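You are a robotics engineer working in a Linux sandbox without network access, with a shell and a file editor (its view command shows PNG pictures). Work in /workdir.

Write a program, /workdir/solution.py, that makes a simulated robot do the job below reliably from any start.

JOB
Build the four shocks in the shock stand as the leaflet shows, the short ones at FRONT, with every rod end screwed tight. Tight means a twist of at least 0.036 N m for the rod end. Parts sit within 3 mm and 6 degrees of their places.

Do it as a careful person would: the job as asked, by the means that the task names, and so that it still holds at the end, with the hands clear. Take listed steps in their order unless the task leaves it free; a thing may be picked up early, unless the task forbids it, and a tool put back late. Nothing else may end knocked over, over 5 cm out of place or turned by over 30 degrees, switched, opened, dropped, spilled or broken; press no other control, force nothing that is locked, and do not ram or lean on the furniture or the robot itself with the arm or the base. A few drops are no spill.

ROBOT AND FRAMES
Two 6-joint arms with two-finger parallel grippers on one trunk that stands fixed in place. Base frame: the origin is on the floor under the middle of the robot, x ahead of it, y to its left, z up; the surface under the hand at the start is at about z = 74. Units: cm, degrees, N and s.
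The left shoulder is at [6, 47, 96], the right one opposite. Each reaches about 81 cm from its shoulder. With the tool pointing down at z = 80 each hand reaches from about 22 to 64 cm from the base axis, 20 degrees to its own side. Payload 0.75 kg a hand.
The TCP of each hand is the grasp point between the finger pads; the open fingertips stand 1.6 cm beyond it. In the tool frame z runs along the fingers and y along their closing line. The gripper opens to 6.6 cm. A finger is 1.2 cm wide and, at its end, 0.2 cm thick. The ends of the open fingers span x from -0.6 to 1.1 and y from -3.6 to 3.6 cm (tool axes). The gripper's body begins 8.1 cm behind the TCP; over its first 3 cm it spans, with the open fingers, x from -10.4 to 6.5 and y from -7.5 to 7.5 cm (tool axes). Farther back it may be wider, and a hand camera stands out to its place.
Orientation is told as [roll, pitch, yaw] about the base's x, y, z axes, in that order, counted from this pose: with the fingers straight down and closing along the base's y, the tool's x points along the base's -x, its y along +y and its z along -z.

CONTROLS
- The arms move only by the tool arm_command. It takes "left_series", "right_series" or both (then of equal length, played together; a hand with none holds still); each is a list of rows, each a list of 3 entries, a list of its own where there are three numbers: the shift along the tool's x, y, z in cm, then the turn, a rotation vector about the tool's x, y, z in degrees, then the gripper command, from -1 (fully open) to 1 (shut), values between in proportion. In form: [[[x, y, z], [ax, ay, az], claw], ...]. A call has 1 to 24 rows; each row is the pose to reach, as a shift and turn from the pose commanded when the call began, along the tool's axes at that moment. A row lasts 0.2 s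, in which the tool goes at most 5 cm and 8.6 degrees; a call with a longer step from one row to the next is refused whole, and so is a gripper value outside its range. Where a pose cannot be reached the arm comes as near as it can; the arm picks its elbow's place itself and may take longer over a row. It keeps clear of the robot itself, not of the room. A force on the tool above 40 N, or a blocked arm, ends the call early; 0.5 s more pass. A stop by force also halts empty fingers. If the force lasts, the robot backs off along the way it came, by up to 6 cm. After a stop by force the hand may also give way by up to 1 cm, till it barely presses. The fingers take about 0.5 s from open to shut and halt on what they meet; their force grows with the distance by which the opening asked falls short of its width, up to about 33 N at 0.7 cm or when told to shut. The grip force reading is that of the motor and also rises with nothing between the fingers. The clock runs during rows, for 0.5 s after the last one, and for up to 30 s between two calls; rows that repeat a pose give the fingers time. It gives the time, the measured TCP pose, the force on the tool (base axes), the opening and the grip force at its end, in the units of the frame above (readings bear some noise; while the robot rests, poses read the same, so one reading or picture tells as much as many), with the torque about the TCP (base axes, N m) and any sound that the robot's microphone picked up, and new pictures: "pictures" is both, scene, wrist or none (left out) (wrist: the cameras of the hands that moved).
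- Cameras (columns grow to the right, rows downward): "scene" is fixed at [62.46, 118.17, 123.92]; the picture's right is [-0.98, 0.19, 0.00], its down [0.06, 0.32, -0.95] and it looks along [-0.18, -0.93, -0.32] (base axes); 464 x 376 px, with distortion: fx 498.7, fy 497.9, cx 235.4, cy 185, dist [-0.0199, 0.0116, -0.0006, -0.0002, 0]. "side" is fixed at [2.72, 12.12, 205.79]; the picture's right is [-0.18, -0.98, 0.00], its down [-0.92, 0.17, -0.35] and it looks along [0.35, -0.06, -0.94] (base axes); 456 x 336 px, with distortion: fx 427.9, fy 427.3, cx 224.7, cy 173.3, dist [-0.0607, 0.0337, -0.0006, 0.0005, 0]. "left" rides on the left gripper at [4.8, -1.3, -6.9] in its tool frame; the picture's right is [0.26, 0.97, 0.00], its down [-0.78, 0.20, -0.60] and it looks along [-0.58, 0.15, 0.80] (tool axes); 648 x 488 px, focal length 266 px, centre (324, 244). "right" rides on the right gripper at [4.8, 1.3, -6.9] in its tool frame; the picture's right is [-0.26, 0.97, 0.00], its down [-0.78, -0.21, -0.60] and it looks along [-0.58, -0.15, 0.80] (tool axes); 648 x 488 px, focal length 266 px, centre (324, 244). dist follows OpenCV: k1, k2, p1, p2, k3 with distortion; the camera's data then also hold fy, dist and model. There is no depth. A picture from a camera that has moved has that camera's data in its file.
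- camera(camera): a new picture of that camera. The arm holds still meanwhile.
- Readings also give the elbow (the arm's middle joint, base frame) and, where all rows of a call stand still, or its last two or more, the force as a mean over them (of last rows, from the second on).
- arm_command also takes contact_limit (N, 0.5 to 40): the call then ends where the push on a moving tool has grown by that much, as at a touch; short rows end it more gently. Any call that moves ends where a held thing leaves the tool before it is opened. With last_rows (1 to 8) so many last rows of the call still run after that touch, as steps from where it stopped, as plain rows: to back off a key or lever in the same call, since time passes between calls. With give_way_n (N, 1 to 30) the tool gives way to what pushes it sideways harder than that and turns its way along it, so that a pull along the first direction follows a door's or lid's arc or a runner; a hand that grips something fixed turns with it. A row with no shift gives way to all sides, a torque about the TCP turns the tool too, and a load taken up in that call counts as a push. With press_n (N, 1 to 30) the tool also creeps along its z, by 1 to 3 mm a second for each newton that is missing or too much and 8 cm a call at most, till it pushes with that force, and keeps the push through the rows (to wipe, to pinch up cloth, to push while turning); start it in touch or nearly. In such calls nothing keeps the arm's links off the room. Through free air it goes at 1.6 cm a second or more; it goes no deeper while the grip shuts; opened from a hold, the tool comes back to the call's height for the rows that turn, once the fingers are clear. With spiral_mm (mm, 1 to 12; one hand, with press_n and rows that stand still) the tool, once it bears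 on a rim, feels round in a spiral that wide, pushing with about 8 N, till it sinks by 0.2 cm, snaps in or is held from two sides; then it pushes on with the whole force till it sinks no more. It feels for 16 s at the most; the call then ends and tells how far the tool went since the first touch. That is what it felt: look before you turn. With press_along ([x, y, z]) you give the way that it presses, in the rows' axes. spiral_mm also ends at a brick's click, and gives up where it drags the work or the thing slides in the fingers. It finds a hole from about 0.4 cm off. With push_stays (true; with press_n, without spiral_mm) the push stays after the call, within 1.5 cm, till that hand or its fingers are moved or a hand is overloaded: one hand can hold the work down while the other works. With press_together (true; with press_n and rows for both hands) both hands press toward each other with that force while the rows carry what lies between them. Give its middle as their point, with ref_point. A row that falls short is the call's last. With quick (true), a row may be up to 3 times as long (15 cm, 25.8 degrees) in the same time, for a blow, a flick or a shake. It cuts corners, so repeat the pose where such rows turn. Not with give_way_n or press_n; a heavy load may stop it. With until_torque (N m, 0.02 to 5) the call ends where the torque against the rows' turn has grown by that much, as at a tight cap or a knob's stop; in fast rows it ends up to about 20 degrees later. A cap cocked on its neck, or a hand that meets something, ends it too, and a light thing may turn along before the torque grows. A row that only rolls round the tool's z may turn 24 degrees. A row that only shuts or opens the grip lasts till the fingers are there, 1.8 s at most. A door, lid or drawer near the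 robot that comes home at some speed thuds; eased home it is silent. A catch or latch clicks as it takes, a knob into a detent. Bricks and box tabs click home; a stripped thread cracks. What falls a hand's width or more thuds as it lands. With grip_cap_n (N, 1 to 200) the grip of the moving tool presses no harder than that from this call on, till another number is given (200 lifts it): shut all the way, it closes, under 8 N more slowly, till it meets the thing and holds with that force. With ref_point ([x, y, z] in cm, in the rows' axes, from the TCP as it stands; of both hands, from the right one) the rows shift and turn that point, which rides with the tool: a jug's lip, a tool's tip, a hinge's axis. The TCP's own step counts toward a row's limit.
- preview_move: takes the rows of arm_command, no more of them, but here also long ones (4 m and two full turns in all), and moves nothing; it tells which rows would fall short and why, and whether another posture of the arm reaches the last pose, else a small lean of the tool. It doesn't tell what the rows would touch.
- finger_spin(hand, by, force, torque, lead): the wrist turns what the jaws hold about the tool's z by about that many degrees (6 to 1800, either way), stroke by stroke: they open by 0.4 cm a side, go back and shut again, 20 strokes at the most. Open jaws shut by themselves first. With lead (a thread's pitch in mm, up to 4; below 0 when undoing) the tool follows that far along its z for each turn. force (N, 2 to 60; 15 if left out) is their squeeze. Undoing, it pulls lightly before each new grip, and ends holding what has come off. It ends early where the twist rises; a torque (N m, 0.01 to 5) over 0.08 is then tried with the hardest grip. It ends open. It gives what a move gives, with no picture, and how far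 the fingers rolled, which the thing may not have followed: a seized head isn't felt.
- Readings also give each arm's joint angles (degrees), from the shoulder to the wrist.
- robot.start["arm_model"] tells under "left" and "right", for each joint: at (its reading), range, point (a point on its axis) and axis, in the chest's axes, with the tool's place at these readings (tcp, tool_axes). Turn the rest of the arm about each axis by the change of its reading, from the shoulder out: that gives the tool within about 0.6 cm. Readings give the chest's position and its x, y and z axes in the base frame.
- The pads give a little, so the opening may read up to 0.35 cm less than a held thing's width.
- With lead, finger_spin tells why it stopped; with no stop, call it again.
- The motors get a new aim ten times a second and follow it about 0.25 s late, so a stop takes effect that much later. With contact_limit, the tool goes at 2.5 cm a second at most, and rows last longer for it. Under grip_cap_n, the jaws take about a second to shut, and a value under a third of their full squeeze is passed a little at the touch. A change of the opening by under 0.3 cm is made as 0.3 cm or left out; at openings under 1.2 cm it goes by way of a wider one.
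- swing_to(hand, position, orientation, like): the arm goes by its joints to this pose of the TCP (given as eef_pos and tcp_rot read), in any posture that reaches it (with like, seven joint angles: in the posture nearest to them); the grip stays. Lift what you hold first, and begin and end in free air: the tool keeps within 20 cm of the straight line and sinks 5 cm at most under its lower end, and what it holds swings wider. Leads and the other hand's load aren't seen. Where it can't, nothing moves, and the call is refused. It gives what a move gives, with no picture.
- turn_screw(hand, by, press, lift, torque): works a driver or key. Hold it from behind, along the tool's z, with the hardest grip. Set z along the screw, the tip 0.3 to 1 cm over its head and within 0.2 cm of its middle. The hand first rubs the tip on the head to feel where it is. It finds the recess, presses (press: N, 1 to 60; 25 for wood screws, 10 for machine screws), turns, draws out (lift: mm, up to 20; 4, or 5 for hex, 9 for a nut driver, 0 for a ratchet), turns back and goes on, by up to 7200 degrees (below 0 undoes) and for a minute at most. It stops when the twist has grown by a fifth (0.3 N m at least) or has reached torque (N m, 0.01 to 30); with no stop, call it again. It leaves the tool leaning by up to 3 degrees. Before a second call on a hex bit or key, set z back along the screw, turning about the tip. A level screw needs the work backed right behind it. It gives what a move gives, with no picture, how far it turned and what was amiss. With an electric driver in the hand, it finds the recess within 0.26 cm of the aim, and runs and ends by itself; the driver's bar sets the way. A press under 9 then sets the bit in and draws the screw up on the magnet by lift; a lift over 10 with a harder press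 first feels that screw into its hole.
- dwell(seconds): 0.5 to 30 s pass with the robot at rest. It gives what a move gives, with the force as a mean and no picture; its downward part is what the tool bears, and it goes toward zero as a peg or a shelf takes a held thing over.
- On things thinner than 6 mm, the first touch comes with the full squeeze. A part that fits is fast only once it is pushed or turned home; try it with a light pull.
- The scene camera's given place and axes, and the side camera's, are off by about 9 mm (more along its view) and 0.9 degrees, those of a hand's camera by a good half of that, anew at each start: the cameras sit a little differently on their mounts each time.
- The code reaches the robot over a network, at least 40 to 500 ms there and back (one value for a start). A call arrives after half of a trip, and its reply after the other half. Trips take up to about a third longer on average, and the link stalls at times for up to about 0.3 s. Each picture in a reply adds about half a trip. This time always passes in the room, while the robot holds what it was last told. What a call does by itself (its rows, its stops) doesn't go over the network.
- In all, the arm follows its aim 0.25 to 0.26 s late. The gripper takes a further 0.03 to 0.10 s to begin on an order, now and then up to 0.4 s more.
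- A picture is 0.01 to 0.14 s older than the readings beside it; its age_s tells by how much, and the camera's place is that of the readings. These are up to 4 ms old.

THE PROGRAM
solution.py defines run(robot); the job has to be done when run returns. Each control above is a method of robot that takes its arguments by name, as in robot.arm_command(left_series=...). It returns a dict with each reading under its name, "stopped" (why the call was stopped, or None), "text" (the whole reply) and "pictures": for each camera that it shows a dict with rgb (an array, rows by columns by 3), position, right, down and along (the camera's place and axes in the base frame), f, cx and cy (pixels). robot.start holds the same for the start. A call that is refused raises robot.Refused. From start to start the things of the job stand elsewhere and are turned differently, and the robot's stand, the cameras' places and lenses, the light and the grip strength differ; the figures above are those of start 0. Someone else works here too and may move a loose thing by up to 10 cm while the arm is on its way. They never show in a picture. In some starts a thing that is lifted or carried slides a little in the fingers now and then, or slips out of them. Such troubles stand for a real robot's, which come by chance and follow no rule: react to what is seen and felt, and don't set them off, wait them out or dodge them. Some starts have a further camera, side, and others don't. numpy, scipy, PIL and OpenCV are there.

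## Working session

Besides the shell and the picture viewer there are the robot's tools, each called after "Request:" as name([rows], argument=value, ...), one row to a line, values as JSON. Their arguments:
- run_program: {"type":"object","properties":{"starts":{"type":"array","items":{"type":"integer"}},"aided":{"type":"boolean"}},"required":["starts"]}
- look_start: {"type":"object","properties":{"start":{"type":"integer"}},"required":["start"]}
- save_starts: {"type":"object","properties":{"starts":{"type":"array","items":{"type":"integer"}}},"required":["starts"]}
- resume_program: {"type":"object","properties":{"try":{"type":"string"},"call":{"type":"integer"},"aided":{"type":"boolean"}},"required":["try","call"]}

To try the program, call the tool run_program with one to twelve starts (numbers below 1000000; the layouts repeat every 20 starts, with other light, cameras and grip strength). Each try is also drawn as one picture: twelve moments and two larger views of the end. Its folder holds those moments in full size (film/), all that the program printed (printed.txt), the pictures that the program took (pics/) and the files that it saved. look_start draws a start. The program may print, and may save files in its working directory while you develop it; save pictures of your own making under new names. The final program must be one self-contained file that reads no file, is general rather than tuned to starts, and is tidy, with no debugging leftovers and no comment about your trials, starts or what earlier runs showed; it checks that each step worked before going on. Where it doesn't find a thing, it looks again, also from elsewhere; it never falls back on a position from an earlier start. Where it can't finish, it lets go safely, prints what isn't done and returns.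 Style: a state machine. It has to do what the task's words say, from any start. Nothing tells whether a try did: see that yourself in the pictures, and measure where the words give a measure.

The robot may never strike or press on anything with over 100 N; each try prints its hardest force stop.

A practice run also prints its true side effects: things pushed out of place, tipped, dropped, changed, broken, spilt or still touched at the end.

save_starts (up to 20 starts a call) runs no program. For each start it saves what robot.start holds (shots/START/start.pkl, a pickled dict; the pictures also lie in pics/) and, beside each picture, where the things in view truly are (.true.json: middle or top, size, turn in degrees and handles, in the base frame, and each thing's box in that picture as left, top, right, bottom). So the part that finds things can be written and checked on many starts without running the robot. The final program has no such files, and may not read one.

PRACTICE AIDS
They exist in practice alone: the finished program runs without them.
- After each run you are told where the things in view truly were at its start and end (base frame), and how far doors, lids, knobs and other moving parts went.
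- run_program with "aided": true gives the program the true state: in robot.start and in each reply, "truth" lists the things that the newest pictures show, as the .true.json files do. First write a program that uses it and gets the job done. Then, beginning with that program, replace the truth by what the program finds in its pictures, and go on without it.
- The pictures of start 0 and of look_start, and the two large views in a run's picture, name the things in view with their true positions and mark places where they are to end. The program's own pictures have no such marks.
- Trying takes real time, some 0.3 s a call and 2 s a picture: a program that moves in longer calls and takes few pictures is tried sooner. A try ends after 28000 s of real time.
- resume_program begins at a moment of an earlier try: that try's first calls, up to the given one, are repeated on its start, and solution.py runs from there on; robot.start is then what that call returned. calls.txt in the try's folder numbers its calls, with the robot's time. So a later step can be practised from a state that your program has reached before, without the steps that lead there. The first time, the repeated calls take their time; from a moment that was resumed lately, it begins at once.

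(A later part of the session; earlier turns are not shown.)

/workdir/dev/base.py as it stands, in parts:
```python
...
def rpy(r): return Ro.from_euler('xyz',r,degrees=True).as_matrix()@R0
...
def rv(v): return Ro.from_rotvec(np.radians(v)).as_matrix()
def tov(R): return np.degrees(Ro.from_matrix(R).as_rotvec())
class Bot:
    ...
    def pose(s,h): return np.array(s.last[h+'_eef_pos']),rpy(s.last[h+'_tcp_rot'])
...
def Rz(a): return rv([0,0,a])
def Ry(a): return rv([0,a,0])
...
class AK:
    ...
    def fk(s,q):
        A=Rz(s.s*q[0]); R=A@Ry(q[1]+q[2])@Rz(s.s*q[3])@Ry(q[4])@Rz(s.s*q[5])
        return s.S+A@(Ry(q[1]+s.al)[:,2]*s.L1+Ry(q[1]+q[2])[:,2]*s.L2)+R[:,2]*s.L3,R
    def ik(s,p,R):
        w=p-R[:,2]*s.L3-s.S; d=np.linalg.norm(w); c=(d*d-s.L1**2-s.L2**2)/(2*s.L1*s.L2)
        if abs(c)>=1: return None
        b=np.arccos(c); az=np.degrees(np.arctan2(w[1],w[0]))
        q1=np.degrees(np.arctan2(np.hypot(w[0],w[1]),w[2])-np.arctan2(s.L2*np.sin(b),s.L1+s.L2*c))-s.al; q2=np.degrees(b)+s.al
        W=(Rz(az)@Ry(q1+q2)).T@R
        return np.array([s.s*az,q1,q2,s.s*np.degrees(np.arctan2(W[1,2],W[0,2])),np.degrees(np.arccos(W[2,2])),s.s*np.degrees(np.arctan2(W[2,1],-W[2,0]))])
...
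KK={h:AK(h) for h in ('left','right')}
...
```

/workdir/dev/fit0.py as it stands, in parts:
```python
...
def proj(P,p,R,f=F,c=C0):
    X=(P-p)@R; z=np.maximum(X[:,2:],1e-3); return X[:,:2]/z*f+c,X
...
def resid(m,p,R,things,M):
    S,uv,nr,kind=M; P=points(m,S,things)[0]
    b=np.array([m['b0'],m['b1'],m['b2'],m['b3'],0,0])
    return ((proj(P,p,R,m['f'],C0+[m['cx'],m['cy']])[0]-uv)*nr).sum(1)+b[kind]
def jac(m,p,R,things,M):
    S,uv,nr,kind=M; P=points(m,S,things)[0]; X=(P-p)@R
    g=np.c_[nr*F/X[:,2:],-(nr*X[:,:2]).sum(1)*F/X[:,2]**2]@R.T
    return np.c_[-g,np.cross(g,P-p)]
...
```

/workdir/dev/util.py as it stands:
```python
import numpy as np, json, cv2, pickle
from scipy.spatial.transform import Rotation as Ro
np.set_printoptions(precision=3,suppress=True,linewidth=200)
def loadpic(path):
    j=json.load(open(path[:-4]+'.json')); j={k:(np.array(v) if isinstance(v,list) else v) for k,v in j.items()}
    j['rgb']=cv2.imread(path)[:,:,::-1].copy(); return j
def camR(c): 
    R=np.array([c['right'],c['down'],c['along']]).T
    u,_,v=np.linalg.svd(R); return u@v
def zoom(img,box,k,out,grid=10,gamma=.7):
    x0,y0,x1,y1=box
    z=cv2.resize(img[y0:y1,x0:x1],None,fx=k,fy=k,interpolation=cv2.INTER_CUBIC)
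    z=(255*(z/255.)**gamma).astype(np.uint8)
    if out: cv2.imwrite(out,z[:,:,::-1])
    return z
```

View /workdir/v/m.png

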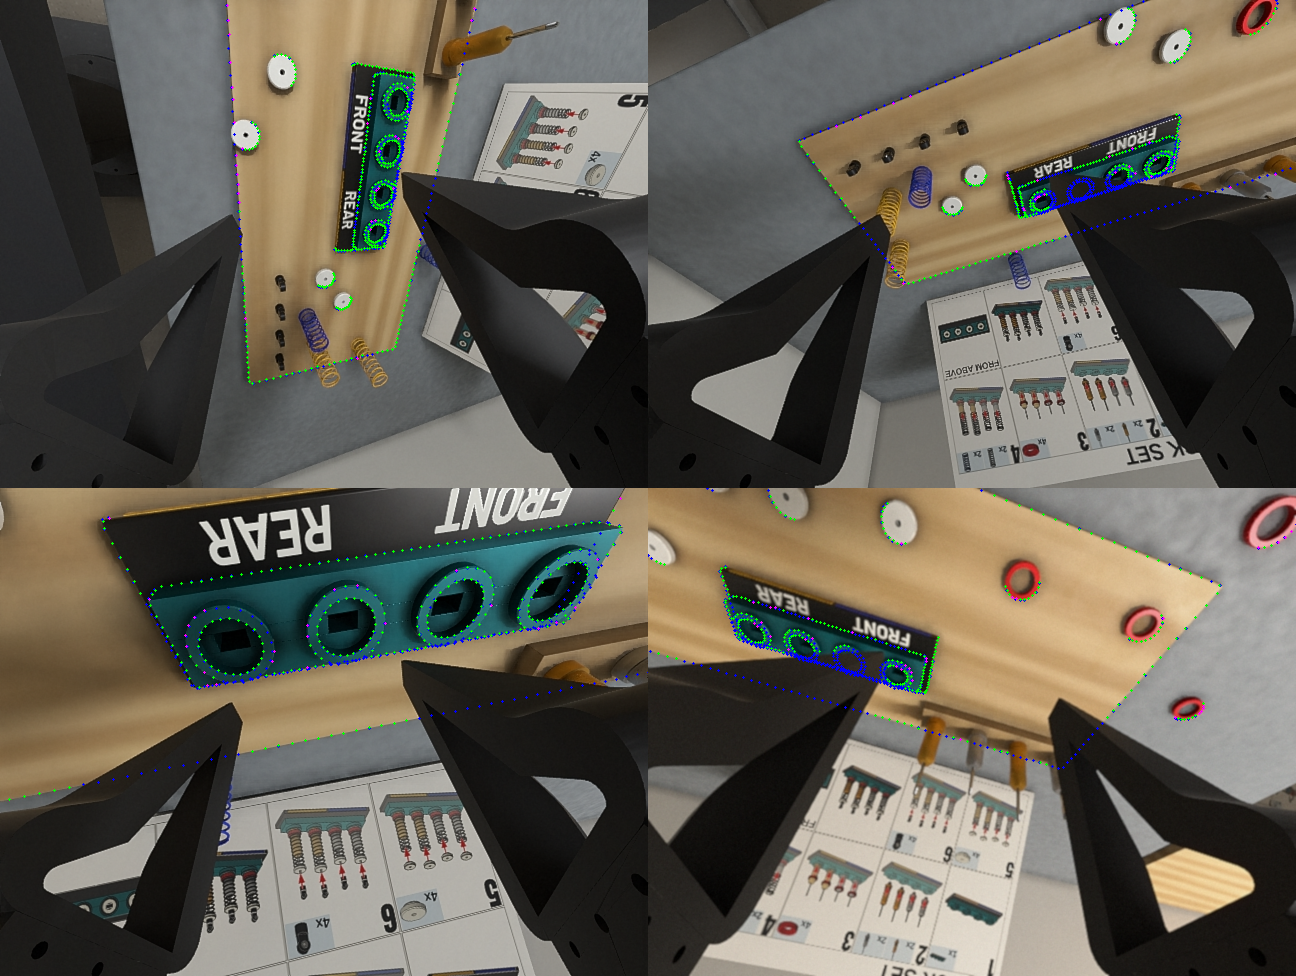

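```bash
cd /workdir/dev
cat > fit3.py <<'E'
from fit0 import *
from base import rpy,Ry
from scipy.optimize import least_squares
m,D=pickle.load(open('D2.pkl','rb'))
np.set_printoptions(precision=2)
def load(s,h):
    st=pickle.load(open(f'/workdir/shots/{s}/start.pkl','rb')); K=KK[h]
    Rt=rpy(st[h+'_tcp_rot']); c=st['pictures'][h]; mp=Rt.T@(c['position']-st[h+'_eef_pos']); mR=Rt.T@camR(c)
    out=[]
    for d in D:
        if d['s']!=s or d['h']!=h: continue
        r=resid(m,d['p'],d['R'],d['things'],d['M']);J=jac(m,d['p'],d['R'],d['things'],d['M']); w=1/(1+(r/.5)**2)**2
        cov=np.linalg.inv((J.T*w)@J/.5**2); sd=np.sqrt(np.diag(cov))
        if (np.abs(r)<.6).mean()<.7 or sd[:3].max()>.08: continue
        Rt=d['R0']@mR.T; pt=d['p0']+d['C']-Rt@mp
        out.append((K.ik(pt,Rt),d['p']+d['C']+[m['ox'],m['oy'],0],d['R'],sd,d['f'][-13:]))
    return K,mp,mR,out
def grav(K,q):
    A=Rz(K.s*q[0]); e=Ry(q[1]+K.al)[:,2]*K.L1; f=Ry(q[1]+q[2])[:,2]*K.L2; R=K.fk(q)[1]; t=A.T@R[:,2]
    W=Rz(K.s*q[0])@Ry(q[1]+q[2]); a4=W[:,2]*K.s; a5=(W@Rz(K.s*q[3]))[:,1]; tz=np.cross(R[:,2],[0,0,-1])
    return np.array([0,(e[0]+.6*f[0]+5*t[0])/40,(f[0]+8*t[0])/30,tz@a4,tz@a5,np.cross(R[:,0],[0,0,-1])@R[:,2]*K.s])
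if __name__=='__main__':
  for s in (0,5,10,12):
    for h in ('right','left'):
        K,mp,mR,O=load(s,h)
        if len(O)<8: continue
        for name,use in (('off+mount',range(12)),('+grav',range(18)),('+base',range(24))):
            use=list(use)
            def res(y,full=False):
                x=np.zeros(24); x[use]=y; o=[]
                for q,p,R,sd,f in O:
                    a,A=K.fk(q+x[6:12]+x[12:18]*grav(K,q)); B=rv(x[21:24]); a=K.S+B@(a-K.S)+x[18:21]; A=B@A
                    o.append(np.r_[a+A@(mp+x[:3])-p,tov(A@rv(x[3:6])@mR@R.T)])
                o=np.array(o)
                return o if full else np.r_[(o/[.1,.1,.1,.3,.3,.3]).ravel(),x/np.r_[[.5]*3,[.5]*3,[3]*12,[1]*3,[1]*3]]
            x=least_squares(res,np.zeros(len(use)),loss='soft_l1').x; o=res(x,True)
            print(s,h,len(O),name,'rms',o.std(0),'\n      x',x)
E
python3 fit3.py
```

```text
0 right 36 off+mount rms [0.04 0.05 0.22 0.05 0.44 0.04] 
      x [ 0.29  0.25 -0.45 -0.45 -0.21 -0.07  0.58  0.35 -0.53 -1.52  0.67 -2.53]
0 right 36 +grav rms [0.04 0.04 0.22 0.06 0.44 0.04] 
      x [ 0.29  0.25 -0.46 -0.43 -0.2  -0.07  0.58  0.39 -1.13 -1.51  0.63 -2.53  0.   -0.04  0.57 -0.09  0.13 -0.07]
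0 right 36 +base rms [0.03 0.04 0.22 0.05 0.44 0.04] 
      x [ 0.31  0.24 -0.46 -0.45 -0.22 -0.07  0.53 -0.23 -0.58 -1.5   0.66 -2.52 -0.    0.17  0.32 -0.    0.15 -0.04  0.11  0.11 -0.08 -0.13  0.08  0.06]
0 left 16 off+mount rms [0.76 0.26 0.42 0.06 1.37 0.05] 
      x [-0.52  0.21  0.58  0.05 -0.02  0.02 -0.1   0.79 -0.94 -0.48  1.24 -0.87]
0 left 16 +grav rms [0.76 0.26 0.42 0.06 1.37 0.05] 
      x [-0.53  0.21  0.53  0.05 -0.02  0.02 -0.11  1.1  -0.48 -0.47  1.17 -0.87 -0.   -0.29 -0.46 -0.35  0.07  0.13]
0 left 16 +base rms [0.76 0.27 0.42 0.06 1.36 0.04] 
      x [-0.52  0.2   0.57  0.07 -0.04  0.02 -0.12  0.64 -0.11 -0.37  1.06 -0.91 -0.   -0.13 -0.3  -0.08 -0.08  0.13  0.13 -0.13  0.03  0.05 -0.1   0.01]
5 right 17 off+mount rms [0.11 0.03 0.05 0.08 0.09 0.05] 
      x [ 0.21 -0.2   0.52 -0.15  0.23 -0.05  1.41  0.41 -0.23 -3.62 -0.19 -3.69]
5 right 17 +grav rms [0.11 0.03 0.04 0.08 0.14 0.04] 
      x [ 0.22 -0.2   0.47 -0.13  0.25 -0.05  1.4   0.57 -0.52 -3.6  -0.28 -3.7  -0.   -0.12  0.29 -0.69  0.17 -0.18]
5 right 17 +base rms [0.03 0.01 0.03 0.04 0.04 0.04] 
      x [ 0.23 -0.22  0.47 -0.21  0.2  -0.05  0.95 -0.27  0.49 -3.36 -0.38 -4.07 -0.    0.   -0.2  -0.19  0.12 -0.09  0.03  0.3  -0.03 -0.4   0.08  0.1 ]
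10 right 31 off+mount rms [0.07 0.13 0.11 0.11 0.13 0.1 ] 
      x [-0.3  -0.34  0.42 -0.1   0.45 -0.03 -0.15  0.88 -1.51 -1.28  2.22 -2.21]
10 right 31 +grav rms [0.07 0.14 0.04 0.14 0.12 0.08] 
      x [-0.31 -0.34  0.2  -0.06  0.41 -0.03 -0.17  1.86 -2.14 -1.27  2.02 -2.24  0.   -0.87  0.67 -0.19 -0.18  0.04]
10 right 31 +base rms [0.03 0.02 0.02 0.04 0.06 0.04] 
      x [-0.29 -0.36  0.23 -0.04  0.39 -0.02  0.46 -0.39  0.38 -1.59  1.42 -1.49  0.   -0.06 -0.08 -0.03 -0.02 -0.03  0.76  0.1   0.06 -0.2   0.41  0.05]
12 right 32 off+mount rms [0.09 0.21 0.05 0.09 0.09 0.05] 
      x [-0.23 -0.2  -0.32  0.06 -0.51  0.05 -1.4  -0.46  0.47  3.11 -0.1   1.5 ]
12 right 32 +grav rms [0.09 0.21 0.04 0.09 0.11 0.05] 
      x [-0.23 -0.2  -0.26  0.06 -0.5   0.05 -1.4  -0.77  0.69  3.11 -0.01  1.5   0.    0.29 -0.24  0.34 -0.03 -0.09]
12 right 32 +base rms [0.03 0.21 0.02 0.04 0.06 0.04] 
      x [-0.22 -0.17 -0.29  0.13 -0.52  0.06 -0.83  0.09 -0.35  2.9  -0.08  2.01 -0.    0.03  0.35  0.08 -0.02 -0.21  0.03 -0.4   0.08  0.23 -0.04 -0.09]
12 left 13 off+mount rms [0.07 0.9  0.06 0.12 0.07 0.04] 
      x [-0.59  0.03 -0.19  0.19  0.2   0.06  0.55  0.8  -1.06 -2.22  1.08 -2.3 ]
12 left 13 +grav rms [0.07 0.9  0.07 0.11 0.07 0.05] 
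      x [-0.59  0.03 -0.2   0.19  0.2   0.06  0.56  0.77 -0.07 -2.23  1.02 -2.3  -0.    0.06 -0.94 -0.08  0.15 -0.02]
12 left 13 +base rms [0.04 0.89 0.04 0.11 0.08 0.05] 
      x [-0.57  0.02  0.03  0.15  0.15  0.06  0.3   0.58 -0.33 -2.35  0.62 -2.53  0.   -0.02  0.23  0.21  0.01 -0.04 -0.07 -0.31  0.31 -0.33  0.03 -0.03]
```

```bash
cd /workdir/dev
cat > col1.py <<'E'
from fit0 import *
m,D=pickle.load(open('D2.pkl','rb'))
np.set_printoptions(precision=0)
for d in D[::6]:
    im=loadpic(d['f'])['rgb']; o=[]
    for P in ([[x,y,74.9] for x in (-14,-10,-6,5) for y in range(-12,10,2)],[[x,y,74] for x in (-20,-18,12) for y in range(-30,30,3)],[[1.7,y,77.3] for y in (-4.8,0,4.8)]+[[0,y,77.3] for y in (-4.8,0,4.8)]):
        uv,X=proj(np.array(P,float),d['p'],d['R']); ok=(X[:,2]>1)&(uv>0).all(1)&(uv<[647,487]).all(1); uv=uv[ok].astype(int); uv=uv[~d['mask'][uv[:,1],uv[:,0]]]
        o.append(np.median(im[uv[:,1],uv[:,0]],0) if len(uv) else None)
    print(d['s'],d['h'],o, np.median(im[d['mask']],0), im.mean())
E
python3 col1.py
```

```text
0 right [array([137., 114.,  82.]), array([89., 92., 94.]), array([16., 52., 54.])] [22. 21. 19.] 82.7411602745733
0 right [array([157., 137., 106.]), array([ 96., 100., 102.]), array([32., 76., 80.])] [22. 21. 20.] 89.65846467482966
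0 right [array([169., 145., 107.]), array([105., 110., 112.]), array([27., 79., 83.])] [29. 28. 26.] 101.31611452641165
0 right [array([158., 137., 105.]), array([101., 104., 106.]), array([ 48., 106., 110.])] [24. 24. 22.] 81.20892363219322
0 right [array([166., 143., 108.]), array([103., 108., 110.]), array([ 42., 113., 121.])] [25. 24. 22.] 94.88591315017203
0 right [array([176., 152., 115.]), array([110., 114., 117.]), array([ 37.,  98., 103.])] [23. 22. 20.] 78.51787340619308
0 right [array([176., 152., 114.]), array([107., 112., 114.]), array([ 41., 102., 108.])] [25. 25. 23.] 99.62052532382108
0 left [array([162., 142.,  98.]), array([103., 104., 103.]), array([32., 86., 87.])] [31. 29. 26.] 100.86952603217972
0 left [array([150., 122.,  83.]), array([88., 90., 88.]), array([16., 60., 60.])] [27. 26. 24.] 93.1151862814545
0 left [array([167., 140.,  96.]), array([ 98., 100.,  99.]), array([22., 72., 74.])] [27. 26. 24.] 86.89451043142414
5 right [array([210., 167., 112.]), array([144., 140., 132.]), array([32., 88., 84.])] [53. 48. 43.] 105.07527153747554
5 right [array([195., 156., 110.]), array([116., 112., 107.]), array([ 54., 120., 117.])] [32. 27. 22.] 103.19762995007758
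5 right [array([202., 162., 112.]), array([139., 135., 126.]), array([37., 96., 92.])] [30. 26. 22.] 87.42597863118127
10 right [array([147., 122.,  86.]), array([104., 106., 105.]), array([26., 69., 70.])] [27. 25. 23.] 91.26522549416447
10 right [array([202., 174., 137.]), array([124., 126., 126.]), array([ 81., 175., 181.])] [32. 30. 28.] 112.37336719118937
10 right [array([192., 162., 122.]), array([119., 123., 124.]), array([34., 92., 94.])] [34. 32. 28.] 116.72645445422654
10 right [array([188., 160., 123.]), array([131., 135., 136.]), array([ 55., 120., 124.])] [23. 21. 19.] 97.74264445456386
10 right [array([185., 158., 118.]), array([136., 138., 140.]), array([36., 95., 95.])] [31. 29. 27.] 110.41273696282803
10 right [array([189., 160., 121.]), array([140., 144., 145.]), array([ 36.,  98., 100.])] [32. 30. 27.] 114.13244936079066
10 right [array([182., 153., 115.]), array([108., 113., 112.]), array([34., 96., 98.])] [32. 30. 27.] 109.6608754132092
10 left [array([178., 146., 100.]), array([136., 137., 135.]), array([24., 74., 74.])] [29. 26. 23.] 116.9924989880591
10 left [array([188., 154., 104.]), array([128., 128., 125.]), array([26., 80., 81.])] [37. 34. 31.] 118.78517021689267
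12 right [array([174., 142., 102.]), array([126., 125., 128.]), array([25., 76., 80.])] [26. 23. 21.] 96.65151179754436
12 right [array([158., 128.,  92.]), array([97., 96., 97.]), array([22., 64., 66.])] [27. 25. 22.] 86.50256147540983
12 right [array([174., 142., 103.]), array([108., 109., 111.]), array([26., 74., 78.])] [31. 28. 26.] 100.98770808034811
12 right [array([170., 141., 105.]), array([123., 121., 123.]), array([34., 85., 87.])] [23. 21. 20.] 80.28425841597517
12 right [array([152., 126.,  94.]), array([95., 94., 95.]), array([ 44., 101., 108.])] [25. 23. 21.] 84.62783448863253
12 right [array([189., 158., 118.]), array([139., 139., 140.]), array([31., 90., 93.])] [28. 26. 24.] 95.54040595695878
12 left [array([148., 129.,  94.]), array([ 93.,  97., 102.]), array([22., 70., 74.])] [24. 24. 23.] 91.46791725696552
12 left [array([152., 130.,  94.]), array([107., 112., 118.]), array([76., 94., 83.])] [25. 25. 24.] 103.10199942656682
12 left [array([130., 109.,  77.]), array([85., 91., 95.]), array([12., 36., 38.])] [23. 23. 22.] 92.31356780847332
12 left [array([127., 109.,  79.]), array([102., 110., 114.]), array([12., 55., 58.])] [22. 22. 20.] 95.94371711192066
```

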